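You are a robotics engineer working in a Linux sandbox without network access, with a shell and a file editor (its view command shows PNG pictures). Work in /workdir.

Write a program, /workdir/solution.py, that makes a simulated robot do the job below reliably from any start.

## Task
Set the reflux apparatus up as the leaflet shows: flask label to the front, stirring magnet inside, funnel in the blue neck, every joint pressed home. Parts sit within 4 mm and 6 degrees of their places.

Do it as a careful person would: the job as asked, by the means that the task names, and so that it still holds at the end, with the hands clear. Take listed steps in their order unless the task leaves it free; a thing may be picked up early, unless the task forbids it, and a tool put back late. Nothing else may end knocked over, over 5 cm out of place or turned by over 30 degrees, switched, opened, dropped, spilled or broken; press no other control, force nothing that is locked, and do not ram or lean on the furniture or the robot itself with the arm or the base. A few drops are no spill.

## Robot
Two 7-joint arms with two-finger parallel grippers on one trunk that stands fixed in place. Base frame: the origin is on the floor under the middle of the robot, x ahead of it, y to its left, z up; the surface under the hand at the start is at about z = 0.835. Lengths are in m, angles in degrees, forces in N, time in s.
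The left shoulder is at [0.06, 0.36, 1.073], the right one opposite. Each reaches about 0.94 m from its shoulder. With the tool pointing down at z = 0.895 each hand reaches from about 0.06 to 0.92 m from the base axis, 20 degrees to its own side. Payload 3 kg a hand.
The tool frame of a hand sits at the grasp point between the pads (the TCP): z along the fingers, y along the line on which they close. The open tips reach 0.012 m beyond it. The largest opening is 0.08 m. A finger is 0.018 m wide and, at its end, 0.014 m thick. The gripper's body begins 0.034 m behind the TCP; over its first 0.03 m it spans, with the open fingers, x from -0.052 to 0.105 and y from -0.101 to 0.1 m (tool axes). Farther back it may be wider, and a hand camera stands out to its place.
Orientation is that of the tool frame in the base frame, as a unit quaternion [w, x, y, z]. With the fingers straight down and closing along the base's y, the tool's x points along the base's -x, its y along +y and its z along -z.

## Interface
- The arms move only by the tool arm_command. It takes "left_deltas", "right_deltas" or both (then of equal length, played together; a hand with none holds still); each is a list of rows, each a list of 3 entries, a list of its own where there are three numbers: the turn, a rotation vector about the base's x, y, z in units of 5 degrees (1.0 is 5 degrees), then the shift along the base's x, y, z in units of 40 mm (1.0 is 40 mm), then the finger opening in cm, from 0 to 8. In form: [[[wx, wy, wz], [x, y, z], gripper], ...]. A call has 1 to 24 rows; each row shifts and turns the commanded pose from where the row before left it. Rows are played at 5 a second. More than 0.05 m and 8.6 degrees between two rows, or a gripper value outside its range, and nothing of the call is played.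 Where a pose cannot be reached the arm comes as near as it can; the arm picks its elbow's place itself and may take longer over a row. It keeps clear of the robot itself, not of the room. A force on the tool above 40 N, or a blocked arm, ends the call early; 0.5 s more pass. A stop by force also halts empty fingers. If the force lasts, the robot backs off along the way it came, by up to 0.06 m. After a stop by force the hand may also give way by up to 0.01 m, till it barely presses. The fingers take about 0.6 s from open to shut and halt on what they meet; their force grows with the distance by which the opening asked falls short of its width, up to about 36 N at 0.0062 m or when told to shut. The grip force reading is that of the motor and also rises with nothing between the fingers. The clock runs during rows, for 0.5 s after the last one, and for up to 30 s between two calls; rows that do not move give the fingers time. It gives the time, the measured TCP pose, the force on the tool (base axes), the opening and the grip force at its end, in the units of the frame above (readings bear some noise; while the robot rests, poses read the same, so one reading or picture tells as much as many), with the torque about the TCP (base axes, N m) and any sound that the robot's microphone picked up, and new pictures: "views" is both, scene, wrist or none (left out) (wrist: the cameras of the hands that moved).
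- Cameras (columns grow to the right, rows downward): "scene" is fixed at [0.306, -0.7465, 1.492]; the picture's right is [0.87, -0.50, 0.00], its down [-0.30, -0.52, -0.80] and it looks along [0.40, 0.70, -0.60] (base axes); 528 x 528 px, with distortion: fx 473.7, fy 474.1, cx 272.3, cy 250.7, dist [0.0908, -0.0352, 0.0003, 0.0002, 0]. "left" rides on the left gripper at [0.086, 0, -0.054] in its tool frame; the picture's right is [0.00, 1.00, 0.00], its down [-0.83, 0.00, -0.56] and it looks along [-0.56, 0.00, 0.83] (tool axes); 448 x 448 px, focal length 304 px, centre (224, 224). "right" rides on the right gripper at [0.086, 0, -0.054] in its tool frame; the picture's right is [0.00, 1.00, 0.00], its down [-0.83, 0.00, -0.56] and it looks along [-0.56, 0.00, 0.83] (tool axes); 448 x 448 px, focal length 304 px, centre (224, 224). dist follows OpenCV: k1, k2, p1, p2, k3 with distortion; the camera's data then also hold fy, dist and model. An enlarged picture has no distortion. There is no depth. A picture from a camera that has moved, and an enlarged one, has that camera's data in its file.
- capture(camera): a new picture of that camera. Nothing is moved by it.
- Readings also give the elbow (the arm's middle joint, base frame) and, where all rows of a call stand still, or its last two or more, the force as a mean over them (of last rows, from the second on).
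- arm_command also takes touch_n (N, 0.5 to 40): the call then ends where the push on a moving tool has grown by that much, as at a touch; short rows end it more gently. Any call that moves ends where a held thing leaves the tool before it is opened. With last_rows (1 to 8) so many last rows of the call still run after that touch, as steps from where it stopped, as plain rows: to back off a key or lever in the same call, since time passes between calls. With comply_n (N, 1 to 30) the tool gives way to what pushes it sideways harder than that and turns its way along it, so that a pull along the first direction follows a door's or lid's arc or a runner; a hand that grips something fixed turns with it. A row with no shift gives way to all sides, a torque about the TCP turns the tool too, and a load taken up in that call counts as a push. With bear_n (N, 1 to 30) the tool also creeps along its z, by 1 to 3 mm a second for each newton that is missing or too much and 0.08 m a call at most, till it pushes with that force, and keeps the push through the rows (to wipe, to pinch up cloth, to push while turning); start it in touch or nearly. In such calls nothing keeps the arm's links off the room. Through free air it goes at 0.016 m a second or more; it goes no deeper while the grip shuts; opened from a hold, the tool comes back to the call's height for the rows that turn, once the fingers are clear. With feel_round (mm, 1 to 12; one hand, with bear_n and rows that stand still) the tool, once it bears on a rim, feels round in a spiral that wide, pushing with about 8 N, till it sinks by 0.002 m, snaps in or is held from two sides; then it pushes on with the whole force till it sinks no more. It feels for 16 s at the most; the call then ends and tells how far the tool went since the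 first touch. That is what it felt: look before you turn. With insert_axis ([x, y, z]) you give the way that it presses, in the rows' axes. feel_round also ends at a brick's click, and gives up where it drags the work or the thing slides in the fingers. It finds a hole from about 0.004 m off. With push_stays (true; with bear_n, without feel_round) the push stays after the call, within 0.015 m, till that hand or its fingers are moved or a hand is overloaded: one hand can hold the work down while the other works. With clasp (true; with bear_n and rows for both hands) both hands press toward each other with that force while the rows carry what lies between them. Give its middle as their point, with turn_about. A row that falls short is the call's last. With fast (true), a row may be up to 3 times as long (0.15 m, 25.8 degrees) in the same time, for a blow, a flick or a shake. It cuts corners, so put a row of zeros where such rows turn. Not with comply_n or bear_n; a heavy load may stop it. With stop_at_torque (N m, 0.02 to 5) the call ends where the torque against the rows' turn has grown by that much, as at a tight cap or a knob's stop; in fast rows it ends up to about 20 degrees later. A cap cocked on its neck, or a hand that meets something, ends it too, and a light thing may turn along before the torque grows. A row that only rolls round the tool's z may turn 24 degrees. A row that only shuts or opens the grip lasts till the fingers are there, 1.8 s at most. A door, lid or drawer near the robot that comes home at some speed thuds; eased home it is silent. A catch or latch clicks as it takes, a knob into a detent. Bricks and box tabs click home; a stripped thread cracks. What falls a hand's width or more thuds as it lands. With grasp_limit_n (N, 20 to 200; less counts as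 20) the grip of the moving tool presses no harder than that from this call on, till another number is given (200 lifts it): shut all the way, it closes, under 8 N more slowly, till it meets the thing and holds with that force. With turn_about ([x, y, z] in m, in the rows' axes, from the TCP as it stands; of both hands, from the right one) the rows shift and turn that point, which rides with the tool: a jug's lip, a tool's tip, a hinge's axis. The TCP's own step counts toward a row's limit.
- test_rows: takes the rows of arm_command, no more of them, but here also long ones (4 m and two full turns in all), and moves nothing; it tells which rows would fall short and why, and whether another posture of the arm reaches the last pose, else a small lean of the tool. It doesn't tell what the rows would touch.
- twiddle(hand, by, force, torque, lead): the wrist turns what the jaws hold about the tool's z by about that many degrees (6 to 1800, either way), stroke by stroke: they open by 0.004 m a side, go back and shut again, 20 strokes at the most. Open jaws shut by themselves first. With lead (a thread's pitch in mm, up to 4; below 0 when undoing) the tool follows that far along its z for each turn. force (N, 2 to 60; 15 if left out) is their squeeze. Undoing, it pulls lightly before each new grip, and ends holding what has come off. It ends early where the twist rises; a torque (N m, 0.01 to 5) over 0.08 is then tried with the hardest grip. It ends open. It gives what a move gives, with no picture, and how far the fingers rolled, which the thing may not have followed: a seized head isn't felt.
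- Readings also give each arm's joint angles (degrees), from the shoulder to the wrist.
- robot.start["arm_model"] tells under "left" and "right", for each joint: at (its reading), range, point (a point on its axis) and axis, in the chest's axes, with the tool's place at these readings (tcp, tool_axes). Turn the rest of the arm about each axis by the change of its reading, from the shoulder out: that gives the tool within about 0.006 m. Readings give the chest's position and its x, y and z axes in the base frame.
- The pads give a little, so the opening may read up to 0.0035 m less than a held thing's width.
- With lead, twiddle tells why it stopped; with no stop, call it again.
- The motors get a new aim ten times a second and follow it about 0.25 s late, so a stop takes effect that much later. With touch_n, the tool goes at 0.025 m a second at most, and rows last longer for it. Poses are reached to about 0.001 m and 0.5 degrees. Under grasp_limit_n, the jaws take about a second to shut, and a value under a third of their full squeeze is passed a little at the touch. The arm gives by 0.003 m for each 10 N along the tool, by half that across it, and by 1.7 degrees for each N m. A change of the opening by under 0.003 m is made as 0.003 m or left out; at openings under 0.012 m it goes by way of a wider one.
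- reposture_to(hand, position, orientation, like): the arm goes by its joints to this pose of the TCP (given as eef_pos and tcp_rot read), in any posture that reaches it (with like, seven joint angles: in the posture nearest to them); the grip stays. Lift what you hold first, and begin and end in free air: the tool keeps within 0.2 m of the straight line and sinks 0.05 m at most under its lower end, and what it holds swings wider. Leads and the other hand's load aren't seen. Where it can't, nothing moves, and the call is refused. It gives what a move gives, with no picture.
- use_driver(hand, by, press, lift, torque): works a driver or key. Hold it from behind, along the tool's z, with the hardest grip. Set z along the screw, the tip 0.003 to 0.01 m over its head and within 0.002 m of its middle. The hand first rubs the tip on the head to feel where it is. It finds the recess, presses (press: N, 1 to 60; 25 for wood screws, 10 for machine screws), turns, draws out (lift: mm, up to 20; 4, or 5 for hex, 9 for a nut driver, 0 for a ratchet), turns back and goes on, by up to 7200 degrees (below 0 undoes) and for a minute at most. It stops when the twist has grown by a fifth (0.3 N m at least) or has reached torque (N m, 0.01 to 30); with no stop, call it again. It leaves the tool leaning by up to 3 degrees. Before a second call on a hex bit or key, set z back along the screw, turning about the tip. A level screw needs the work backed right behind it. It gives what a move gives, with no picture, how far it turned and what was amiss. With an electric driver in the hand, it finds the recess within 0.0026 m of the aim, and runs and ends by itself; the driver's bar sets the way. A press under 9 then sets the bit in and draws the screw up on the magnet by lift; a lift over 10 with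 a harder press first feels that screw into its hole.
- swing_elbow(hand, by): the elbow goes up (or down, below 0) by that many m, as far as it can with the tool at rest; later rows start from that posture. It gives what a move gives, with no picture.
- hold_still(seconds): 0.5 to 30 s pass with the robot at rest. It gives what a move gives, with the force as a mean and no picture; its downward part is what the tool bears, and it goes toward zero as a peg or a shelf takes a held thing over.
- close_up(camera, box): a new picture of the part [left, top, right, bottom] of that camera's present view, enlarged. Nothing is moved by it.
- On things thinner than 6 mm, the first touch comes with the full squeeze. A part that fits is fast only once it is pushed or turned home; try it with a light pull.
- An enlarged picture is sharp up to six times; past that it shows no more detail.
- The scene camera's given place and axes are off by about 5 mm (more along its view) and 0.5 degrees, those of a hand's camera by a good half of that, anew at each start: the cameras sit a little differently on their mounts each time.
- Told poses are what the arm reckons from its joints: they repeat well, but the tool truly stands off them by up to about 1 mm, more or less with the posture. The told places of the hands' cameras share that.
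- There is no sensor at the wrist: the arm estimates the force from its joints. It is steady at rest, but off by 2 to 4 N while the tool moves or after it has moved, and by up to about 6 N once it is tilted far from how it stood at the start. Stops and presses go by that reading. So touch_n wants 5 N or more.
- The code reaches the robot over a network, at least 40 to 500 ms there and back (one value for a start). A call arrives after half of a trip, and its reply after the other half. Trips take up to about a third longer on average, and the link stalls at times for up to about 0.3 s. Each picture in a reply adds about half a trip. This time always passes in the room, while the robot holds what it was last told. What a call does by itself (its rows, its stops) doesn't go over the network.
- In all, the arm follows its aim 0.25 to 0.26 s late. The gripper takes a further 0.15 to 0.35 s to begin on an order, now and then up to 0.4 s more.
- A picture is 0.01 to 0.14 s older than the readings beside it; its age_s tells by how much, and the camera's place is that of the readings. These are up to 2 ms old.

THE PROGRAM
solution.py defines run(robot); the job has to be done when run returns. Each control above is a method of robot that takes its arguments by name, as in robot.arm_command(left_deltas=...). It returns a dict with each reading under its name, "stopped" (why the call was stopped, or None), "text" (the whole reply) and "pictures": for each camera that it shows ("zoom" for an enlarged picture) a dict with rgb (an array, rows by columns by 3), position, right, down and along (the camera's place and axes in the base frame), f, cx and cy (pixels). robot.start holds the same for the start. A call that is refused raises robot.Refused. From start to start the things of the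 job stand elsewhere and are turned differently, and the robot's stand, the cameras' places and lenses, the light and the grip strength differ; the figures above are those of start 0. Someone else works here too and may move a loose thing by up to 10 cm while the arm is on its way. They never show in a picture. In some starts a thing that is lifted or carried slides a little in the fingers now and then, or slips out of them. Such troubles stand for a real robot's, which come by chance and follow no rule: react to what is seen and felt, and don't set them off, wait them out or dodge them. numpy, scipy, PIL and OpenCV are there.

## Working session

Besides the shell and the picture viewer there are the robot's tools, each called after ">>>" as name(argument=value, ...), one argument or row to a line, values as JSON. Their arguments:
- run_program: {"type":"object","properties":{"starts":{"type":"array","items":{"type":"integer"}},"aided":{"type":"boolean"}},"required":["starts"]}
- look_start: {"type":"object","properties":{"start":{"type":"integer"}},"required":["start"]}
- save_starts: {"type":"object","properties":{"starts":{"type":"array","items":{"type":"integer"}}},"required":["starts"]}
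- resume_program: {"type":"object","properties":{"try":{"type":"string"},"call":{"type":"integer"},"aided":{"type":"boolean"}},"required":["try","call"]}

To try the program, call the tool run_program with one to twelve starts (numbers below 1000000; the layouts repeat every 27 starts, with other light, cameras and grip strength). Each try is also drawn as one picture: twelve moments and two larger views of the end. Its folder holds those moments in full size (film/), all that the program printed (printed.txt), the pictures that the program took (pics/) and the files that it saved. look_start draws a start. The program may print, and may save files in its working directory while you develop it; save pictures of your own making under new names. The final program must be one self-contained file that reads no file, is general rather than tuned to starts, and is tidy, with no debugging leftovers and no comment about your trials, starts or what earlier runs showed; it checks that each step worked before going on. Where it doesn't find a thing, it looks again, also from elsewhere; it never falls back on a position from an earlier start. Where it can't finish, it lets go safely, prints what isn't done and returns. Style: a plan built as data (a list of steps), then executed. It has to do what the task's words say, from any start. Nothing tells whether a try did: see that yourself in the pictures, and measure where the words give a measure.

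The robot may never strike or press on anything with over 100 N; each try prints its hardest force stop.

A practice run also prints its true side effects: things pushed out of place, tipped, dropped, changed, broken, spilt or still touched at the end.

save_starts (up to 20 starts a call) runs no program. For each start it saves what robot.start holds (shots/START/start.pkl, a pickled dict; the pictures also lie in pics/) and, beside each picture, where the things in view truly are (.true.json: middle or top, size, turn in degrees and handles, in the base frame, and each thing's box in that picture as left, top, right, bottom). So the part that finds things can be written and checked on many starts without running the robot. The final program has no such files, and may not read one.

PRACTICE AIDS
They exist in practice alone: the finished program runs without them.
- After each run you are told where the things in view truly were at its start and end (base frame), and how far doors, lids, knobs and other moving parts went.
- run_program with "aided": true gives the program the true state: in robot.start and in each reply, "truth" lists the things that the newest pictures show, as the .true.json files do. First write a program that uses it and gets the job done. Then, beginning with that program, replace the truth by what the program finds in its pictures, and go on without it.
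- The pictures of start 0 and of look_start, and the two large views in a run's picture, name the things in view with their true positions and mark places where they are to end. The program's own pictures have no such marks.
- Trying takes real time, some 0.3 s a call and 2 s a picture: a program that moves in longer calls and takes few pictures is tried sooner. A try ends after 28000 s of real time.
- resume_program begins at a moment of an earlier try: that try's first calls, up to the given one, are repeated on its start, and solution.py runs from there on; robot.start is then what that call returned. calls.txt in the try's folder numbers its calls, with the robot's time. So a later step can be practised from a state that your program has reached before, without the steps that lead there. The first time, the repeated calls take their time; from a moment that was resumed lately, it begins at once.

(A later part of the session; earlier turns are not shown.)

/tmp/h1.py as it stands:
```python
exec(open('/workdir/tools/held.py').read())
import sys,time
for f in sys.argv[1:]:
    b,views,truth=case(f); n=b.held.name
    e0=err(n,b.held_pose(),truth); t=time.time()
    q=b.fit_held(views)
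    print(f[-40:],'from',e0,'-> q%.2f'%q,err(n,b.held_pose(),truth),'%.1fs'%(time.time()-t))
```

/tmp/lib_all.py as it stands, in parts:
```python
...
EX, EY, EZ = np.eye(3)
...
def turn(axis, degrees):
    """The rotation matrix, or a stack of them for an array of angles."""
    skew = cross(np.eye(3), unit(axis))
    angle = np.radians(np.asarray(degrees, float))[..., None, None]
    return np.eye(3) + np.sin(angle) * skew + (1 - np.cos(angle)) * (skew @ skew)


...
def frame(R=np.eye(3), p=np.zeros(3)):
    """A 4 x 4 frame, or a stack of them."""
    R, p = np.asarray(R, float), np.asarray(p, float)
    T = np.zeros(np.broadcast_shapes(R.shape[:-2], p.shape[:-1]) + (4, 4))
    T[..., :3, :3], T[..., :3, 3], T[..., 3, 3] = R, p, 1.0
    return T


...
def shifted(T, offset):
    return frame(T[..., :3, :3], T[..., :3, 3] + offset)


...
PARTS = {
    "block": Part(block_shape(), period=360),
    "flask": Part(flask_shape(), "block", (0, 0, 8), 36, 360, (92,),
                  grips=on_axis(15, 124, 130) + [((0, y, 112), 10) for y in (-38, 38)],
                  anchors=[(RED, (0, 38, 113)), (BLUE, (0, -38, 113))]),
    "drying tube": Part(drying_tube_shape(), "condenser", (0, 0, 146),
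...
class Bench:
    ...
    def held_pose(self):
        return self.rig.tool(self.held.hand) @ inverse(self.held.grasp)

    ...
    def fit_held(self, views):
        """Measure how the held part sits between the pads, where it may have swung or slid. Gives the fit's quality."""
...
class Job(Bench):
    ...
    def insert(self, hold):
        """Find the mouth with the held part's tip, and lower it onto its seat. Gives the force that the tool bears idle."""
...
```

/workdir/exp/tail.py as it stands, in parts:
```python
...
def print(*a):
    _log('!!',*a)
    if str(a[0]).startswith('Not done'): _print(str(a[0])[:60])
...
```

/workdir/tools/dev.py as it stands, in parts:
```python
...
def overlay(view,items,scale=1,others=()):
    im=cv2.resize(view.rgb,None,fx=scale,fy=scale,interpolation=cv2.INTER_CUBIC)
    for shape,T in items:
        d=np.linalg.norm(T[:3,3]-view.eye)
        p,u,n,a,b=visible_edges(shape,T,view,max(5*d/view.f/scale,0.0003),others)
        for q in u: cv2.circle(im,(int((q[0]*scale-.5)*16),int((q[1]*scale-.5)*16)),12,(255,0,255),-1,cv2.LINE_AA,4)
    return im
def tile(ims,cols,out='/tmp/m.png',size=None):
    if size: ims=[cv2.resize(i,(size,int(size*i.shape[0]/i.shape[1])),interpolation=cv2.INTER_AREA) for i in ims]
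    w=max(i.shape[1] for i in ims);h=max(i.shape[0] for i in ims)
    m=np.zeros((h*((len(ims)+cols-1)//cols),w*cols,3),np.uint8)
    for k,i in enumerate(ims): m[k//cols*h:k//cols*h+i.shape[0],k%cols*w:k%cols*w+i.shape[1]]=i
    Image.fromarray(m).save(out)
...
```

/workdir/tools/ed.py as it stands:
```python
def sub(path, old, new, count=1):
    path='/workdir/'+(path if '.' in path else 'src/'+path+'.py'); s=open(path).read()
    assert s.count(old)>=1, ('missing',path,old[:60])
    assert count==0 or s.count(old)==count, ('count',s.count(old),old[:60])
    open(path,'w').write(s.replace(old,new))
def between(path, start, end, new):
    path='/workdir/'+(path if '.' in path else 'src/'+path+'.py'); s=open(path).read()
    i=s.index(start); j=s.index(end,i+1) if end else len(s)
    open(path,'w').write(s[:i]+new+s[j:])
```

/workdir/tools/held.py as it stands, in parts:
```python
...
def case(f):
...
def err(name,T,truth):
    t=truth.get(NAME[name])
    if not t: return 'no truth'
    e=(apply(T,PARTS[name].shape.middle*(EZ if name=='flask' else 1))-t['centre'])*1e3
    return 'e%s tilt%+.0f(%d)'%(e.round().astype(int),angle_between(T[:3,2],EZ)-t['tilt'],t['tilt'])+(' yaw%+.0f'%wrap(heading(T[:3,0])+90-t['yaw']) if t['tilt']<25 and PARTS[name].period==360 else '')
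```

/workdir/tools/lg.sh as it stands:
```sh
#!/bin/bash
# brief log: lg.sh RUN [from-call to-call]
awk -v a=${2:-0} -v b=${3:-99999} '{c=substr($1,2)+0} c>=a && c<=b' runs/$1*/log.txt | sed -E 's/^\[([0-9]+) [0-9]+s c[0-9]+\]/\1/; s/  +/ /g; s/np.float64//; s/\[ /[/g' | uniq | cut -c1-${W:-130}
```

```bash
cd /workdir && sed -n '/^def variants/,/^class Search/p' src/d_find.py
```

```text
def variants(name, T):
    """A pose, and those that look much like it from afar."""
    turns = [np.eye(3), *[turn(EX, 180)] * (name in ("adaptor", "sleeve", "condenser"))]
    if name == "sleeve":
        up = axes_from(EZ, T[2, :3])
        turns += [up @ turn(axis, angle) for axis in (EX, EY) for angle in (90, -90)]
    middle, slips = PARTS[name].shape.middle * EZ, (11 * MM, -11 * MM) * (name == "dial")
    return [T @ frame(R, middle - R @ middle) for R in turns] + [T @ frame(p=slip * EZ) for slip in slips]


def at_rest(name, T, world):
    """The pose near this one in which the part lies or stands level on what is under it, if there is one."""
    part = PARTS[name]
    tilt, middle = angle_between(T[:3, 2], EZ), apply(T, part.shape.middle * EZ)
    level = min((0, *part.lying, 180), key=lambda t: abs(t - tilt))
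    if abs(level - tilt) > (45 if name == "magnet" else np.degrees(2.5 * MM / part.shape.extent)):
        return None
    T = turned_about(T, turn(cross(EZ, T[:3, 2] + 1e-9), level - tilt), middle)
    room = world.pose("racks")[:3, 3]
    drop = apply(T, part.shape.skin(0.005))[:, 2].min() - room[2] - ground_height(middle - room)
    return shifted(T, -drop * EZ) if abs(drop) < (4 if name == "magnet" else 3) * MM else None


def roll_error(name, tilt):
    """How far (degrees) to search a part's turn about its own axis, where its axis is known to this tilt."""
    return {0: 0.01, 45: 12, 60: 12, 360: tilt * (1 if name in ("flask", "block") else 2.5)}[PARTS[name].period]


def screens_for(name, world):
    return [thing for other, thing in world.things.items() if other not in (name, "counter", "shelf")]


def fit_part(name, T, views, world, shift, tilt=None):
    """Fit a part near a pose, free in all directions."""
    shape = PARTS[name].shape
    tilt = tilt or min(1.3 * np.degrees(shift / shape.extent), 14)
    return fit_pose(shape, T, views, shift, [tilt, tilt, roll_error(name, tilt)], screens_for(name, world),
                    T[:3, :3], shape.middle * EZ)


def fit_resting(name, T, views, world, shift):
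    """Fit a part that keeps its height and its tilt."""
    shape, axes = PARTS[name].shape, axes_from(T[:3, 2], EZ)
    tilt, upward = min(1.3 * np.degrees(shift / shape.extent), 12), axes[2] ** 2
    tilts = 0.2 * min(tilt, 4) + upward * tilt
    tilts[2] = roll_error(name, tilt)
    return fit_pose(shape, T, views, 0.5 * MM + (1 - upward) * shift, tilts, screens_for(name, world),
                    axes, shape.middle * EZ)


def fit_upright(name, T, views, others, shift):
    """Fit a part of the tower, which stays upright."""
    part = PARTS[name]
    yaw = 0.01 if name not in ("block", "flask") else 0.5 * shift / MM
    return fit_pose(part.shape, T, views, [shift, shift, 0.3 * shift], [0.01, 0.01, yaw], others, pivot=np.zeros(3))


def refit(name, T, views, world, shift):
    """Fit a part near a pose; if it lies level there, it is taken to stay so."""
    if name == "block":
        return fit_upright(name, T, views, screens_for(name, world), shift)
    rest = at_rest(name, T, world)
    return fit_part(name, T, views, world, shift) if rest is None else fit_resting(name, rest, views, world, shift)
```

```bash
cd /workdir && sed -n '/^def better/,/^def orientations/p' src/d_find.py; sed -n '/^def best_roll/,/^def /p' src/d_find.py;  sed -n '/^def orientations/,/^def /p' src/d_find.py; grep -n "^def \|^class \|    def " src/d_find.py
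```

```text
def better(fit, rivals, margin):
    """A fit, or the best of its rivals if that beats it by the margin."""
    return max([fit, *rivals], key=lambda other: other.quality + margin * (other is fit))


def best_roll(name, fit, views, world, fit_from):
    """A fit, or a better one that is turned about the part's axis."""
    part = PARTS[name]
    if name == "flask":
        return better(fit, [fit_from(fit.pose @ frame(turn(EZ, roll))) for roll in (-18, -12, -6, 6, 12, 18)], 0.03)
    if not part.spurs:
        return fit

    def evidence(T):
        edges = EdgeProfiles(part.spurs, T, views, T[:3, 3], 4 * MM, 1.5 * MM, others)
        return max((edges.support(np.r_[0, 0, 0, T[:3, 2] * np.radians(roll)]) - 0.35).sum() for roll in range(-6, 7, 3))

    others = [*screens_for(name, world), (part.body, fit.pose)]
    poses = fit.pose @ frame(turn(EZ, np.arange(0, 360, 15)))
    best = np.argmax([evidence(T) + 3 * (k == 0) for k, T in enumerate(poses)])
    fit = fit_from(poses[best]) if best else fit
    turned = fit_pose(part.spurs, fit.pose, views, 0.2 * MM, [0.05, 0.05, 5], others, fit.pose[:3, :3], np.zeros(3))
    return Fit(turned.pose if turned.quality > 0.35 else fit.pose, fit.quality, fit.by_view)


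def variants(name, T):
    """A pose, and those that look much like it from afar."""
    turns = [np.eye(3), *[turn(EX, 180)] * (name in ("adaptor", "sleeve", "condenser"))]
    if name == "sleeve":
        up = axes_from(EZ, T[2, :3])
        turns += [up @ turn(axis, angle) for axis in (EX, EY) for angle in (90, -90)]
    middle, slips = PARTS[name].shape.middle * EZ, (11 * MM, -11 * MM) * (name == "dial")
    return [T @ frame(R, middle - R @ middle) for R in turns] + [T @ frame(p=slip * EZ) for slip in slips]


def at_rest(name, T, world):
    """The pose near this one in which the part lies or stands level on what is under it, if there is one."""
    part = PARTS[name]
    tilt, middle = angle_between(T[:3, 2], EZ), apply(T, part.shape.middle * EZ)
    level = min((0, *part.lying, 180), key=lambda t: abs(t - tilt))
    if abs(level - tilt) > (45 if name == "magnet" else np.degrees(2.5 * MM / part.shape.extent)):
        return None
    T = turned_about(T, turn(cross(EZ, T[:3, 2] + 1e-9), level - tilt), middle)
    room = world.pose("racks")[:3, 3]
    drop = apply(T, part.shape.skin(0.005))[:, 2].min() - room[2] - ground_height(middle - room)
    return shifted(T, -drop * EZ) if abs(drop) < (4 if name == "magnet" else 3) * MM else None


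def roll_error(name, tilt):
    """How far (degrees) to search a part's turn about its own axis, where its axis is known to this tilt."""
    return {0: 0.01, 45: 12, 60: 12, 360: tilt * (1 if name in ("flask", "block") else 2.5)}[PARTS[name].period]


def screens_for(name, world):
    return [thing for other, thing in world.things.items() if other not in (name, "counter", "shelf")]


def fit_part(name, T, views, world, shift, tilt=None):
    """Fit a part near a pose, free in all directions."""
    shape = PARTS[name].shape
    tilt = tilt or min(1.3 * np.degrees(shift / shape.extent), 14)
    return fit_pose(shape, T, views, shift, [tilt, tilt, roll_error(name, tilt)], screens_for(name, world),
                    T[:3, :3], shape.middle * EZ)


def fit_resting(name, T, views, world, shift):
    """Fit a part that keeps its height and its tilt."""
    shape, axes = PARTS[name].shape, axes_from(T[:3, 2], EZ)
    tilt, upward = min(1.3 * np.degrees(shift / shape.extent), 12), axes[2] ** 2
    tilts = 0.2 * min(tilt, 4) + upward * tilt
    tilts[2] = roll_error(name, tilt)
    return fit_pose(shape, T, views, 0.5 * MM + (1 - upward) * shift, tilts, screens_for(name, world),
                    axes, shape.middle * EZ)


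def fit_upright(name, T, views, others, shift):
    """Fit a part of the tower, which stays upright."""
    part = PARTS[name]
    yaw = 0.01 if name not in ("block", "flask") else 0.5 * shift / MM
    return fit_pose(part.shape, T, views, [shift, shift, 0.3 * shift], [0.01, 0.01, yaw], others, pivot=np.zeros(3))


def refit(name, T, views, world, shift):
    """Fit a part near a pose; if it lies level there, it is taken to stay so."""
    if name == "block":
        return fit_upright(name, T, views, screens_for(name, world), shift)
    rest = at_rest(name, T, world)
    return fit_part(name, T, views, world, shift) if rest is None else fit_resting(name, rest, views, world, shift)
def best_roll(name, fit, views, world, fit_from):
    """A fit, or a better one that is turned about the part's axis."""
    part = PARTS[name]
    if name == "flask":
        return better(fit, [fit_from(fit.pose @ frame(turn(EZ, roll))) for roll in (-18, -12, -6, 6, 12, 18)], 0.03)
    if not part.spurs:
        return fit

    def evidence(T):
        edges = EdgeProfiles(part.spurs, T, views, T[:3, 3], 4 * MM, 1.5 * MM, others)
        return max((edges.support(np.r_[0, 0, 0, T[:3, 2] * np.radians(roll)]) - 0.35).sum() for roll in range(-6, 7, 3))

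    others = [*screens_for(name, world), (part.body, fit.pose)]
    poses = fit.pose @ frame(turn(EZ, np.arange(0, 360, 15)))
    best = np.argmax([evidence(T) + 3 * (k == 0) for k, T in enumerate(poses)])
    fit = fit_from(poses[best]) if best else fit
    turned = fit_pose(part.spurs, fit.pose, views, 0.2 * MM, [0.05, 0.05, 5], others, fit.pose[:3, :3], np.zeros(3))
    return Fit(turned.pose if turned.quality > 0.35 else fit.pose, fit.quality, fit.by_view)


def variants(name, T):
def orientations(name, level):
    """The orientations in which a part rests on a level face, or those of all kinds, and its lowest point in each."""
    part = PARTS[name]
    k = np.arange(int(250 + 6000 * part.shape.extent * (name != "flask"))) + 0.5
    z = 1 - 2 * k / len(k)
    ways = np.c_[np.sqrt(1 - z * z) * np.cos(2.4 * k), np.sqrt(1 - z * z) * np.sin(2.4 * k), z]
    if level:
        ways = turn(EZ, np.arange(0, 360, 6 if part.shape.extent > 0.04 else 12)) @ turn(EY, part.lying[0]) @ EZ
    rolls = turn(EZ, np.arange(0, 360, 360 if part.period < 360 else 22.5 if name == "flask" else 90))
    spins = turn(EZ, np.arange(0, 360, 15 if part.period == 360 else 360))
    turns = np.vstack([*(axes_from(way, EZ) @ rolls for way in ways), spins, spins @ turn(EX, 180)])
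    return turns, (turns[:, 2] @ part.shape.skin(0.005).T).min(1)


def ground_height(point):
10:def ramp(values, low, high):
14:def smooth_level(grey, mask):
27:class Tints:
30:    def __init__(self, view, known):
66:    def cast(self, shape, T):
80:    def trace_room(self, known):
103:    def explain(self, shape, T, own=()):
111:    def at(self, points, materials):
124:def spine(shape):
136:def probes(shape, count=160):
156:def orientations(name, level):
170:def ground_height(point):
175:class Search:
178:    def __init__(self, views, world):
186:    def explain(self, name):
192:    def near(self, point, border=-30):
197:    def anchors(self, material, count, region):
218:    def agreement(self, points, material):
224:    def score(self, shape, poses):
239:    def climb(self, part, T, level):
255:    def best_of(self, shape, poses, place):
267:    def shifts(self, name, T):
275:    def guesses(self, name, level, last):
289:    def part(self, name, last=None):
312:    def upright(self, shape, points, materials, places, yaws):
314:        def score(poses):
328:    def racks(self):
336:    def leaflet(self):
345:    def block(self, last):
358:def grid(x0, x1, y0, y1, step):
362:def alike(part, A, B, within):
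368:def distinct(part, scored, within):
377:def better(fit, rivals, margin):
382:def best_roll(name, fit, views, world, fit_from):
390:    def evidence(T):
402:def variants(name, T):
412:def at_rest(name, T, world):
425:def roll_error(name, tilt):
430:def screens_for(name, world):
434:def fit_part(name, T, views, world, shift, tilt=None):
442:def fit_resting(name, T, views, world, shift):
452:def fit_upright(name, T, views, others, shift):
459:def refit(name, T, views, world, shift):
```

```bash
cd /workdir && cat > /tmp/h2.py <<'E'
exec(open('/workdir/tools/held.py').read())
import sys,time
_fp=fit_pose
def fit_pose(shape,T,views,*a,**k):
    f=_fp(shape,T,views,*a,**k); print('  ',err(n,T,truth),'-> q%.2f'%f.quality,err(n,f.pose,truth), shape is PARTS[n].shape); return f
for f in sys.argv[1:]:
    b,views,truth=case(f); n=b.held.name
    T0=b.held_pose()
    q=b.fit_held(views)
    tile([overlay(views[-1],[(PARTS[n].shape,T)],1) for T in (T0,shifted(T0,-0.019*EZ),b.held_pose())],3)
E
OMP_NUM_THREADS=1 python3 -W ignore /tmp/h2.py runs/038_start59/dump/0805*
```

```text
   e[ 0  0 19] tilt+0(0) yaw+0 -> q0.32 e[ 2 -1 21] tilt+2(0) yaw-1 True
   e[ 0  0 19] tilt+180(0) yaw+0 -> q0.36 e[-11  -1  20] tilt+172(0) yaw-2 True
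   e[ 0  0 19] tilt+0(0) yaw+0 -> q0.28 e[-8 -1 28] tilt+10(0) yaw+2 True
   e[47 -7 36] tilt+40(0) yaw+0 -> q0.25 e[48 -3 45] tilt+44(0) yaw-1 True
   e[36 -5 29] tilt+30(0) yaw+0 -> q0.20 e[37 -6 34] tilt+33(0) yaw-3 True
   e[25 -4 24] tilt+20(0) yaw+0 -> q0.30 e[24 -2 28] tilt+21(0) yaw-5 True
   e[13 -2 21] tilt+10(0) yaw+0 -> q0.27 e[ 7 -2 22] tilt+8(0) yaw+0 True
   e[-12   2  21] tilt+10(0) yaw+0 -> q0.32 e[-16   0  27] tilt+11(0) yaw+1 True
   e[-25   4  24] tilt+20(0) yaw+0 -> q0.31 e[-32   7  30] tilt+26(0) yaw+1 True
   e[-36   6  29] tilt+30(0) yaw+0 -> q0.35 e[-35   7  29] tilt+25(0) yaw+3 True
   e[-46   7  37] tilt+40(0) yaw+0 -> q0.31 e[-33   7  31] tilt+30(0) yaw+0 True
   e[ 0  0 11] tilt+0(0) yaw+0 -> q0.36 e[-17   0  12] tilt+10(0) yaw+6 True
   e[0 0 3] tilt+0(0) yaw+0 -> q0.44 e[-2  0  0] tilt+1(0) yaw+10 True
   e[ 0  0 -5] tilt+0(0) yaw+0 -> q0.43 e[-2  0  0] tilt+1(0) yaw+10 True
   e[ 0  0 19] tilt+180(0) yaw+0 -> q0.33 e[-14  -1  22] tilt+174(0) yaw-4 True
   e[ -2 -18   0] tilt+1(0) yaw-170 -> q0.45 e[ -1 -18   1] tilt+2(0) yaw-171 True
   e[ -1 -18   1] tilt+2(0) yaw-171 -> q0.40 e[ -1 -18   1] tilt+2(0) yaw-173 False
```

View /tmp/m.png

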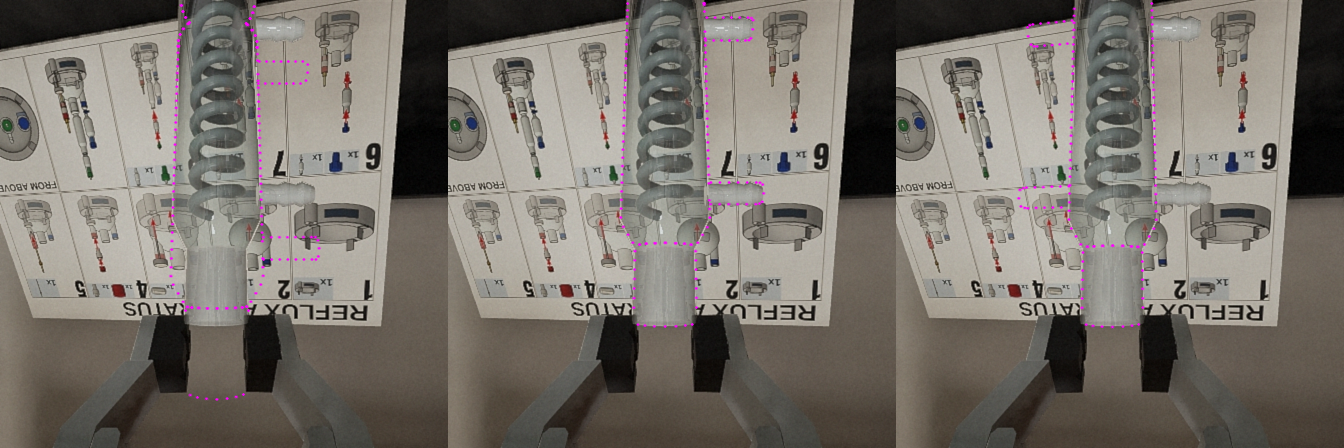

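```bash
cd /workdir && grep -h "rolled" runs/03[78]_start*/log.txt | grep -v flask | awk '{print}' | head -60; grep -n "best_roll" -A12 exp/tail.py | head -40
```

```text
46:_wrap(None,'best_roll',_br,lambda *a:_S.update(roll=1))
47-def _fh(r,st,j,views):
48-    T=j.held_pose();_log('  held',j.held.name,'q%.2f'%r,'tip',_mm(T[:3,3]-st[:3,3]),'%.1fd'%separation(T,st)[1],'w%.1f'%(j.rig.width(j.held.hand)*1e3),_err(j.held.name,T));_overlay('held_'+j.held.name,views,PARTS[j.held.name].shape,T)
49-_wrap(Bench,'fit_held',_fh,lambda j,*a:j.held_pose())
50-def _part(r,st,S,name='block',region=None):
51-    T=r[0].pose;_log('  search',name,len(S.views),'q%.2f m%.2f'%(r[0].quality,r[1]),_mm(apply(T,PARTS[name].shape.middle)),T[:3,2],'%.0f'%heading(T[:3,0]),_err(name,T))
52-_wrap(Search,'part',_part);_wrap(Search,'block',lambda r,st,S,last:_part(r,st,S))
53-def _sv(j,names,views,*a):
54-    pickle.dump(dict(names=names,args=a,poses={n:T for n,(s,T) in j.world.things.items()},tower=j.tower,views=[(v.rgb,v.pose,v.f,v.centre,v.tcp,v.told_axes) for v in views]),open('search_%d.pkl'%_S['calls'],'wb'))
55-_wrap(Bench,'search',None,_sv)
56-def _hd(h): return '%s tilt%.0f cost%.2f key%s open%.0f'%(h.hand,angle_between(h.tool[:3,2],-EZ),h.cost,h.key,h.opening*1e3)
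57-_wrap(Job,'take',None,lambda j,n,h:_log(' take',n,_hd(h)))
58-_wrap(Job,'put_down',None,lambda j,spot=None,*a:_log(' put_down',j.held.name,spot is not None and _mm(spot[:3,3])))
```

```bash
cd /workdir && sed -n 30,46p exp/tail.py | cut -c1-260; grep -h -E "(held|refit) (funnel|condenser|dial|stopper)" runs/038_start*/log.txt | grep -E "yaw[+-][0-9]{2,}" | cut -c1-140 | wc -l; grep -E "held (funnel|condenser)" runs/03[78]_start*/log.txt | grep -E "yaw[+-]([0-9]{2,}|[7-9])" | cut -c6-160
```

```text
    if r.get('stopped'): _log('  STOP',control,r['stopped'][:18]+r['stopped'][40:].replace('on the tool changed by as much as was asked','TOUCH').split('; the comma')[0][:90],{h:r[h+'_ft_force'] for h in HANDS if h+'_deltas' in k and h+'_ft_force' in r})
    if r.get('heard'): _log('  HEARD',r['heard'])
_wrap(Rig,'call',_call)
_REC=open('rec.pkl','wb')
def _mv(r,st,rig,h,*a,**k):
    if not r['stopped']: pickle.dump((_S['calls'],h,rig.aim[h],rig.tool(h),rig.joints(h),rig.force(h),np.array(rig.readings[h+'_moment']),k.get('rest',0)),_REC);_REC.flush()
_wrap(Rig,'move',_mv)
def _refit(r,st,name,T,views,world,shift):
    _log('  refit',name,'q%.2f'%r.quality,_d(T@frame(p=PARTS[name].shape.middle),r.pose@frame(p=PARTS[name].shape.middle)),_err(name,r.pose));_overlay('refit_'+name+'_%.2f'%r.quality,views,PARTS[name].shape,r.pose)
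_wrap(None,'refit',_refit)
def _fup(r,st,name,T,views,others,shift):
    if len(views)>1 and not _S.get('roll'): _log('  host',name,'q%.2f'%r.quality,np.array(r.by_view),_mm(r.pose[:3,3]-T[:3,3]),'%.1fd'%separation(T,r.pose)[1]);_overlay('host_'+name,views,PARTS[name].shape,r.pose,others)
_wrap(None,'fit_upright',_fup)
def _br(r,st,name,fit,*a):
    _S['roll']=0
    if name=='flask' and r is not fit: _log('  rolled flask q%.2f>%.2f %.1fd'%(fit.quality,r.quality,separation(fit.pose,r.pose)[1]))
_wrap(None,'best_roll',_br,lambda *a:_S.update(roll=1))
7
038_start55/log.txt:[697 1234s c297]   held funnel q0.47 tip [-24.2   0.7   2.9] 50.3d w19.7 err[-9  3  3] yaw-47
038_start59/log.txt:[805 1309s c380]   held condenser q0.38 tip [ 4.8 -3.1  2.3] 123.7d w17.9 err[  8 -16  22] yaw-123
038_start59/log.txt:[833 1345s c392]   held condenser q0.39 tip [-6.  -2.2 -0.9] 62.6d w17.9 err[10  1 20] yaw-61
038_start59/log.txt:[860 1387s c403]   held condenser q0.42 tip [-17.7   3.3   0.2] 91.7d w17.9 err[-2  0 20] yaw+30
038_start65/log.txt:[591 870s c256]   held funnel q0.61 tip [-0.3 -0.5 -1.4] 11.5d w19.7 err[-1  0 -1] yaw-12
```

```bash
cd /workdir && python3 - <<'E'
import sys; sys.path.insert(0,'tools')
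from ed import *
sub('d_find','''    """A fit, or a better one that is turned about the part's axis."""''','''    """A fit, or a better one that is turned about the part's axis. It takes more than one view to turn it far."""''')
sub('d_find','''    poses = fit.pose @ frame(turn(EZ, np.arange(0, 360, 15)))
''','''    poses = fit.pose @ frame(turn(EZ, np.arange(0, 360, 15) if len(views) > 1 else np.array([0, -15, 15])))
''')
E
OMP_NUM_THREADS=1 python3 -W ignore /tmp/h1.py runs/038_start59/dump/08* runs/038_start55/dump/0697* runs/038_start65/dump/0591*; sed -n '/^class Planner/,/    def spots/p' src/g_plan.py
```

```text
038_start59/dump/0805_held_condenser.pkl from e[ 0  0 19] tilt+0(0) yaw+0 -> q0.44 e[-2  0  0] tilt+1(0) yaw+10 1.5s
038_start59/dump/0833_held_condenser.pkl from e[17 -5 21] tilt-2(2) yaw-123 -> q0.52 e[ 1  1 -1] tilt+1(2) yaw+9 7.0s
038_start59/dump/0860_held_condenser.pkl from e[ 15 -10  20] tilt-8(8) yaw-61 -> q0.62 e[-1 -1  0] tilt-0(8) yaw+1 7.0s
ns/038_start55/dump/0697_held_funnel.pkl from e[1 0 1] tilt+0(0) yaw+2 -> q0.42 e[-8  1  2] tilt+10(0) yaw-13 1.3s
ns/038_start65/dump/0591_held_funnel.pkl from e[0 0 1] tilt+0(0) yaw-0 -> q0.61 e[-1  1 -1] tilt+0(0) yaw-12 0.2s
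class Planner:
    """Grasps, viewpoints and routes that keep the arms clear of what is known."""

    def __init__(self, arms):
        self.arms = arms
        self.rng = np.random.default_rng(2)

    def arm_gap(self, hand, q, world):
        centres, radii = self.arms[hand].balls(q)
        return world.clearance(centres, radii, 0.04)

    def postures(self, hand, world, tools, offsets=(), least=8 * MM):
        """The easiest posture for each pose from which the tool can also move by each offset, and its cost."""
        arm = self.arms[hand]
        q, cost = arm.postures(tools, 4)
        for offset in (None, *offsets):
            n, k = np.nonzero(np.isfinite(cost))
            there, strain = q[n, k], 0
            if offset is not None:
                there, strain = arm.follow(there, shifted(tools[n], np.broadcast_to(offset, (len(tools), 3))[n]))
            gap = self.arm_gap(hand, there, world)
            cost[n, k] += np.where(gap > least, 0.4 * strain + 0.3 * ramp(gap, 0.04, 0.008), np.inf)
        best = cost.argmin(1)
        return q[np.arange(len(q)), best], cost.min(1)

    def holds(self, name, T, grasps, world, rise, hands=HANDS, least=1.2 * MM):
        """The ways to hold a part at a pose and to raise it from there, the cheapest first."""
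        world = world.without(name)
        above, tools = world.without("counter"), T @ grasps.frames
        k = np.flatnonzero((tools[:, 2, 2] < 0.3) & (tools[:, 2, 3] > TABLE) & ((tools @ MOUNT)[:, 2, 3] > TABLE + 0.03))
        low = np.zeros(len(tools))
        low[k] = world.only("counter").hand_gap(tools[k], grasps.widths[k] + WIDE, 4 * MM)
        k = k[low[k] > least]
        gap = np.full(len(k), 0.012)
        for height in np.linspace(0, rise, 2 + int(rise / 0.035)):
            gap = np.minimum(gap, above.hand_gap(shifted(tools[k], height * EZ), grasps.widths[k] + SLIM, 0.012))
            k, gap = k[gap > least], gap[gap > least]
        away, opening = np.zeros((len(k), 3)), np.zeros(len(k))
        for (margin, room), upward in itertools.product(((WIDE, 3 * MM), (SLIM, least)), (False, True)):
            todo = np.flatnonzero(opening == 0)
            way = HOVER * (np.tile(EZ, (len(k), 1)) if upward else -tools[k, :3, 2])
            for share in (0, 0.15, 0.3, 0.65, 1):
                poses, openings = shifted(tools[k[todo]], share * way[todo]), grasps.widths[k[todo]] + margin
                free = above.hand_gap(poses, openings, 4 * MM) > np.minimum(gap[todo], room) - 0.1 * MM
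                free[free] = World().plus(name, T).hand_gap(poses[free], openings[free], MM) > least - MM
                todo = todo[free]
            away[todo], opening[todo] = way[todo], grasps.widths[k[todo]] + margin
        k, gap, away, opening = (column[opening > 0] for column in (k, gap, away, opening))
        base = (grasps.costs[k] + 0.8 * ramp(gap, 0.012, 0.001) ** 2 + 0.4 * ramp(low[k], 3.5 * MM, MM)
                + 0.15 * (opening < grasps.widths[k] + WIDE))
        holds = []
        for hand in hands if len(k) else ():
            q, cost = self.postures(hand, world, tools[k], (away, rise * EZ), 5 * MM + 3 * least)
            holds += [Hold(base[i] + 0.6 * cost[i], hand, grasps.keys[k[i]], grasps.frames[k[i]], grasps.widths[k[i]],
                           opening[i], tools[k[i]], q[i], away[i], rise) for i in np.flatnonzero(np.isfinite(cost))]
        return sorted(holds, key=lambda hold: hold.cost)

    def picks(self, name, T, world, grasps=None):
        """The ways to pick a part up from a pose; those cost more in which the hand's camera does not see it."""
        T = upright_roll(name, T)
        foot = apply(T, PARTS[name].shape.skin(0.008))[:, 2].min()
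        rise = 0.035 + max(TABLE + 0.05 - foot, 0) * (0.4 if abs(T[2, 2]) < 0.7 else 1)
        holds = self.holds(name, T, grasps or grasps_of(name), world, rise)
        eyes = np.reshape([(hold.tool @ MOUNT)[:3, 3] + share * hold.away for hold in holds for share in (0, 1)], (-1, 3))
        blind = hidden(screens_for(name, world), apply(T, PARTS[name].shape.middle), eyes).reshape(-1, 2) @ (0.25, 0.5)
        return cheapest_first(holds, blind)

    def seats(self, name, T, grasps, world, rise, hands=HANDS, least=1.2 * MM):
        """The ways to hold a part at its seat; those cost more in which the hand bars the other one's view."""
        holds = self.holds(name, T, grasps, world, rise, hands, least)
        return cheapest_first(holds, [0.7 * ramp(SIDE[hold.hand] * hold.tool[1, 2], 0.2, 0.8) for hold in holds])

    def any_free(self, holds, world):
        """Whether one of the better holds keeps well clear of these things."""
        holds = [hold for hold in holds if hold.cost < holds[0].cost + 0.8][:30]
        tools, aways, openings = (np.array([getattr(hold, key) for hold in holds]) for key in ("tool", "away", "opening"))
        gaps = np.minimum(world.hand_gap(tools, openings, 0.008), world.hand_gap(shifted(tools, aways), openings, 0.008))
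        return any(gap > 6 * MM and self.arm_gap(hold.hand, hold.q, world) > 0.02 for gap, hold in zip(gaps, holds))

    def stroke(self, series, world, opening):
        """Of several series of tool poses, the part of one that a hand can best follow from its start."""
        best = None
        for tools, worth in series:
            clear = world.hand_gap(np.r_[[backed(tools[0], HOVER), backed(tools[0], HOVER / 2)], tools], opening, 4 * MM)
            tools = tools[:max(0, np.r_[clear > 2 * MM, False].argmin() - 2)]
            for hand in HANDS if len(tools) > 1 else ():
                (q,), (cost,) = self.postures(hand, world, tools[:1], [-HOVER * tools[0, :3, 2]])
                there = q
                for count, tool in enumerate(tools[1:] if np.isfinite(cost) else (), 2):
                    there, strain = self.arms[hand].follow(there, tool)
                    if strain > 0.8 or self.arm_gap(hand, there, world) < 8 * MM:
                        break
                    cost = max(cost, strain)
                    if best is None or worth[count - 1] - 0.3 * cost > best.worth:
                        best = Stroke(worth[count - 1] - 0.3 * cost, hand, tools[:count], q)
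        return best

    def slides(self, name, T, world):
        """Ways to slide a lying part along its axis and to turn it that end where there is room to take it.

        Each is a series of level frames at the part's thickest place; the shortest come first.
        """
        part, others = PARTS[name], world.without(name, "counter")
        point, radius = max(part.grips, key=lambda grip: (grip[1], -norm(grip[0] - part.shape.middle)))
        start = frame(turn(EZ, heading(T[:3, 2])), apply(T, point))
        skin = part.shape.skin(0.006)
        body = apply(inverse(start) @ T, skin[::1 + len(skin) // 150])
        least = min(others.clearance(apply(start, body)) - 1.5 * MM, 0.0)
        steps = np.array([frame(p=0.01 * EX), frame(p=-0.01 * EX), frame(turn(EZ, 15)), frame(turn(EZ, -15))])
        takes = frame(turn(EZ, [0, 180]) @ DOWN, 7 * MM * EZ)
        paths, seen = [[start]], set()
        for _ in range(26):
            ends = (np.array([path[-1] for path in paths])[:, None] @ steps).reshape(-1, 4, 4)
            fresh = []
            for k, end in enumerate(ends):
                cell = (*np.rint((end[:2, 3] - start[:2, 3]) / 0.009), round(heading(end[:3, 0] @ start[:3, :3]) / 15) % 24)
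                if cell not in seen and on_counter(world, end[:3, 3], min(0.04, edge_gap(world, start[:3, 3]) - MM)):
                    seen.add(cell)
                    fresh.append(k)
            fresh = np.array(fresh, int)
            fresh = fresh[others.clearance(apply(ends[fresh], body), cap=2 * MM) > least]
            if len(fresh) == 0:
                return
            paths = [paths[k // 4] + [ends[k]] for k in fresh]
            room = others.hand_gap((ends[fresh, None] @ takes).reshape(-1, 4, 4), 2 * radius + WIDE, 6 * MM)
            roomy = (room.reshape(-1, 2).max(1) > 5 * MM) & (ends[fresh, 0, 3] < max(0.82, start[0, 3] + 0.04))
            yield from (shifted(np.array(path), (TABLE + 2 * radius - start[2, 3]) * EZ)
                        for path, fine in zip(paths, roomy) if fine)

    def nudge(self, name, T, world):
        """A stroke of the shut fingertips, pressed on a lying part, that brings it toward a roomier place."""
        best, spins = None, turn(EZ, [90, -90, 60, -60, 120, -120, 30, -30, 150, -150, 0, 180]) @ DOWN
        paths = (path for path in itertools.islice(self.slides(name, T, world), 0, 150, 3)
                 if self.picks(name, path[-1] @ inverse(path[0]) @ T, world))
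        paths = list(itertools.islice(paths, 8))
        asides = frame(p=np.vstack([np.zeros(3), turn(EZ, np.arange(0, 360, 45)) @ EX * 3.5 * MM]))
        for lean, path in itertools.product((0, 12, 24), paths):
            path = path @ asides[world.without(name, "counter").clearance((path[0] @ asides)[:, None, :3, 3], cap=0.014).argmax()]
            worth = np.linspace(0, 1, len(path)) + (np.arange(len(path)) == len(path) - 1) - 0.01 * lean
            series = [(backed(frame(turn(EY, -lean) @ path[:, :3, :3] @ spin, path[:, :3, 3]), TIP), worth - 0.03 * (k // 2))
                      for k, spin in enumerate(spins)]
            stroke = self.stroke(series, world.without(name), 0)
            if stroke and (best is None or stroke.worth > best.worth):
                best = stroke
            if best and best.worth > 1.2:
                break
        return best

    def haul(self, start, goal, world):
        """A stroke that takes the block by its rim toward a pose; where it is far, the hand leans forward."""
        def left(T):
            return np.dot(separation(T, goal), (10, 1 / 60))
        others, ways, best = world.without("block"), [], None
        skin = PARTS["block"].shape.skin(0.012)
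        for end in (goal, frame(start[:3, :3], goal[:3, 3]), blend(frame(start[:3, :3], goal[:3, 3]), goal, 0.3)):
            poses = np.array([blend(start, end, share) for share in np.linspace(0, 1, 2 + int(8 * left(start)))])
            gaps = others.without("counter").clearance(apply(poses, skin))
            ways.append(poses[:np.r_[gaps > min(gaps[0] - 2 * MM, 2 * MM), False].argmin()])
        for lean, step in ((0, 90), (15, 30), (28, 30), (40, 30)):
            tools = start @ frame(turn(EZ, np.arange(0, 360, step)))[:, None] @ frame(turn(EZ, [90, -90]) @ DOWN, (0.056, 0, 0.033))
            rims = inverse(start) @ frame(turn(EY, -lean) @ tools[..., :3, :3], tools[..., :3, 3]).reshape(-1, 4, 4)
            rims = rims[World().plus("block", np.eye(4)).hand_gap(rims, RIM_OPENING) > 1.5 * MM]
            stroke = self.stroke([(poses @ rim, [left(start) - left(T) + (left(T) < 0.01) for T in poses])
                                  for poses in ways for rim in rims], others, RIM_OPENING)
            if stroke and stroke.worth > (best.worth if best else 0):
                best = stroke
            if best and best.worth > 0.3:
                break
        return best

    def spots(self, name, T, world, hands):
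```

```bash
cd /workdir && cat tools/dry.py; W=170 tools/lg.sh 038_start58 200 300 | cut -c1-170 | head -50; ls runs/038_start58/*.pkl
```

```text
# dry.py [-q] CASE... : kinematic dry run. CASE = gN (ground truth 0-11), rN (random), or runs/…/ck.pkl
__name__='x'
exec(open('/workdir/tools/det.py').read())
import traceback
FAST='-f' in sys.argv
def hd(h): return '%s%.0f/%.1f%s'%(h.hand[0],angle_between(h.tool[:3,2],-EZ),h.cost,'S' if h.key and h.key[0] else '')
class _R:
    class Refused(Exception): pass
    start=pickle.load(open('/workdir/shots/0/start.pkl','rb'))
OUT=[]
def say(*a): OUT.append(' '.join(map(str,a)))
class FakeRig(Rig):
    fake=0.02
    def setq(self,hand,q):
        T=self.arms[hand].pose(q);self.readings[hand+'_joint angles']=q;self.readings[hand+'_eef_pos']=T[:3,3];self.readings[hand+'_tcp_rot']=np.roll(Rotation.from_matrix(T[:3,:3]).as_quat(),1)
    def move(self,hand,goal,step=.02,rest=0,gently=0,**k):
        a=self.aim[hand];d,an=separation(a,goal);q=self.joints(hand);bad=False
        for s in np.linspace(0,1,2+int(d/.04+an/15))[1:]:
            q,st=self.arms[hand].follow(q,blend(a,goal,s));bad|=not np.isfinite(st)
        if bad: say('!limit')
        self.setq(hand,q);self.aim[hand]=goal;return {'stopped':None}
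    def grip(self,hand,opening,**k):
        self.jaws[hand]=float(np.clip(opening,0,OPEN));self.readings[hand+'_grip_width']=self.fake if k else self.jaws[hand];return self.width(hand)
    def travel(self,hand,path,goal): self.setq(hand,path[-1]);self.aim[hand]=self.tool(hand)
    def look(self,*a,**k): return None
class Dry(Job):
    def confirm(self,*a,**k): return []
    def fit_held(self,v): return 1
    def find_lost(self): self.lost=set()
    def observe(self,name,stations,mouth):
        for tool,q in stations: self.barred.append(q);self.go(OTHER[self.held.hand],tool,q);self.barred.pop()
        self.seen=True;return True
    def line_up(self,name):
        if not self.held: self.fetch(name)
        if FAST: 
            ways=self.ways_to(seat_in(self.world,name),PARTS[name].dip+GATE)
            if ways: self.go(self.held.hand,shifted(ways[0].tool,ways[0].rise*EZ),ways[0].q);say('>'+hd(ways[0]));return ways[0]
        self.seen=False;h=super().line_up(name);say('>'+hd(h)+('' if self.seen else ' !BLIND'));return h
    def take(self,name,hold): self.rig.fake=hold.width-2*MM;say('take',name[:4],hd(hold));super().take(name,hold)
    def put_down(self,*a): say('put');super().put_down(*a)
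    def nudge(self,name,s): say('nudge',name[:4],'%.1f'%s.worth,'%.0fmm%.0fd'%tuple(np.multiply(separation(s.tools[0],s.tools[-1]),(1e3,1))));super().nudge(name,s)
    def drag(self,name,s):
        self.rig.fake=.02
        if s: say('drag%s%.0f'%(s.hand[0],angle_between(s.tools[0][:3,2],-EZ)),'%.0fmm%.0fd'%tuple(np.multiply(separation(s.tools[0],s.tools[-1]),(1e3,1))))
        super().drag(name,s)
    def insert(self,hold): self.rig.move(hold.hand,hold.tool);self.rig.clicks+=[1]*(self.held.name not in UNLOCKED);return np.zeros(3)
changed_share=lambda a,b:1
def _ti(self,*a): Exception.__init__(self,*a);say('!'+type(self).__name__,str(self)[:44])
Trouble.__init__=_ti
def random_world(seed):
    rng=np.random.default_rng(seed);room=np.array([.625+rng.choice([-.05,0,0,.05]),-.29-rng.choice([0,0,.05,.1,.15,.2]),TABLE])
    W=World({n:(sh,frame(p=room)) for n,sh in FURNITURE.items()})
    W.things['leaflet']=(LEAFLET,frame(turn(EZ,rng.uniform(-7,7)),room+(rng.uniform(.34,.41),rng.uniform(.04,.18),0)))
    small=(-.06,.24,-.12,.38)
    box={'block':(-.016,.32,.23,.49),'flask':(.015,.12,.4,.52),'dial':(-.04,.28,.2,.69),'funnel':(-.05,.15,-.04,.2),'condenser':(-.06,.23,-.12,.36)}
    W.put('thermometer',frame(p=room+(.151,.591,.003)))
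    for n in ('block','flask','sleeve','magnet','funnel','condenser','dial','drying tube','adaptor','stopper','bung'):
        P=PARTS[n];x0,x1,y0,y1=box.get(n,small);stand=rng.random()
        if n in('stopper','bung','adaptor') and rng.random()<.15: x1=.3
        for _ in range(999):
            R=turn(EZ,rng.uniform(0,360));xy=np.array([rng.uniform(x0,x1),rng.uniform(y0,y1)]);z=0
            if n=='block' and rng.random()<.7: xy=np.array([rng.uniform(0,.19),rng.uniform(.23,.32)])
            if n=='block' or (n=='flask' and stand<.3): pass
            elif n=='sleeve' and stand<.9: xy=np.array([rng.uniform(-.013,.013),rng.uniform(-.09,-.01)]);z=.028
            elif n=='magnet':
                R=R@turn(EY,90);xy=np.array([0,-.099]) if stand<.65 else np.array([rng.uniform(-.011,.011),rng.uniform(-.12,.035)]);z=.028
                if stand<.65: R=turn(EY,90)
            elif n=='funnel' and stand<.4: W.put(n,frame(turn(EZ,180),room+(.11,.08,.0125)));break
            elif n=='condenser' and stand<.12: pass
            else: R=R@turn(EY,P.lying[0])@turn(EZ,rng.uniform(0,360) if n=='flask' else rng.choice([90,-90])+180*(n=='x'))
            T=frame(R,room+(*xy,0)-(R@(P.shape.middle*EZ))*(1,1,0));sk=apply(T,P.shape.skin(.004));T=shifted(T,(TABLE+z-sk[:,2].min())*EZ);sk=apply(T,P.shape.skin(.004))
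            if W.without('counter',*['racks']*(z>0)).clearance(sk)>.001 and on_counter(W,apply(T,P.shape.middle),.02): W.put(n,T);break
        else: return random_world(seed+10000)
    return W
def case(c):
    j=Dry(_R());j.rig.__class__=FakeRig;k=1
    for h in HANDS:
        q,s=j.rig.arms[h].postures(PARK[h][None],1);j.rig.setq(h,q[0,0]);j.rig.aim[h]=PARK[h]
    if c[0]=='g':
        W,G=gtworld(int(c[1:]))
        for n,T in G.items(): W.put(n,T)
    elif c[0]=='r' and c[1].isdigit(): W=random_world(int(c[1:]))
    else:
        d=pickle.load(open(glob.glob('/workdir/runs/'+c)[0],'rb'));k=d['k'];j.tower=d['tower'];j.rig.clicks=[1]*sum(n not in UNLOCKED for n in j.tower)
        W=World({n:(PARTS[n].shape if n in PARTS else FURNITURE.get(n,LEAFLET),T) for n,T in d['poses'].items()})
    j.world=W;return j,k
def dry(c):
    j,k=case(c);del OUT[:];t0=time.time();res='OK'
    for step in PLAN[k:]:
        say('|');last=len(OUT)
        pickle.dump(dict(k=PLAN.index(step),tower=j.tower,poses={n:T for n,(s,T) in j.world.things.items()}),open('/workdir/runs/dry/%s_%d.pkl'%(c.replace('/','_'),PLAN.index(step)),'wb'))
        try: tr=j.attempt(step._replace(tries=min(step.tries,3)));tr and not isinstance(tr,Trouble) and say("BUG",repr(tr))
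        except Exception: tr=True;say(' / '.join(l.strip()[-70:] for l in traceback.format_exc().splitlines() if l.strip()[0] not in '~^')[-260:])
        if tr: res='FAIL at %s'%step.part;break
        if len(OUT)==last+2 and not any('!' in o for o in OUT[last:]): OUT[last:]=[OUT[last][5:]+OUT[last+1]]
    print(c,res,'%.0fs'%(time.time()-t0),' '.join(OUT),flush=True)
os.makedirs('/workdir/runs/dry',exist_ok=True)
if sys.argv[0].endswith('dry.py'):
    for c in sys.argv[1:]:
        if c[0]!='-': dry(c)
def exact(c):
    j,k=case(c);d=pickle.load(open(glob.glob('/workdir/runs/'+c)[0],'rb'))
    j.rig.readings.update(d['readings']);j.rig.aim,j.rig.jaws=d['aim'],d['jaws'];j.held=d['held'] and Held(*d['held']);j.site=d.get('site');j.source=d.get('source') and Hold(*d['source'])
    return j,k
211 search thermometer 3 q0.90 m0.59 [606.8 41.3 840.4] [-0.01 1. 0.02] -3 err[0 0 0]
211 drag left 3.33 228.7mm 2.5d
216 refit block q0.05 2.9mm 0.6d err[-28 -66 -1] yaw-2
216 refit block q0.06 4.4mm 0.2d err[-26 -66 -1] yaw-2
216 !! Trouble the block is not where it was
229 host block q0.78 [0.77 0.7 0.85] [0. 0. -0.] 0.8d
229 refit block q0.78 0.0mm 0.8d err[0 0 0] yaw-1
229 search block 3 q0.78 m0.78 [975.4 167. 863.6] [-0. -0. 1.] -177 err[0 0 0] yaw-1
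229 goal [755. -29.8 835.7] []
229 !! Trouble the block cannot be moved
229 goal [755. -29.8 835.7] []
229 !! Trouble the block cannot be moved
229 goal [755. -29.8 835.7] []
229 !! Trouble the block cannot be moved
229 goal [755. -29.8 835.7] []
229 !! Trouble the block cannot be moved
229 goal [755. -29.8 835.7] []
229 !! Trouble the block cannot be moved
229 goal [755. -29.8 835.7] []
229 !! Trouble the block cannot be moved
229 goal [755. -29.8 835.7] []
229 !! Trouble the block cannot be moved
229 !! Not done, because the block cannot be moved: set the heating block up; flask into the block, label to the front; dial thermometer into the block's well; stirring m
235 END real 1607s open 0 rss 294
runs/038_start58/ck_0.pkl
runs/038_start58/ck_235.pkl
runs/038_start58/ck_75.pkl
runs/038_start58/rec.pkl
runs/038_start58/search_119.pkl
runs/038_start58/search_164.pkl
runs/038_start58/search_211.pkl
runs/038_start58/search_229.pkl
runs/038_start58/search_39.pkl
runs/038_start58/search_55.pkl
runs/038_start58/search_75.pkl
runs/038_start58/sub_119.pkl
runs/038_start58/sub_137.pkl
runs/038_start58/sub_164.pkl
runs/038_start58/sub_181.pkl
runs/038_start58/sub_211.pkl
runs/038_start58/sub_229.pkl
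runs/038_start58/sub_75.pkl
runs/038_start58/sub_88.pkl
```

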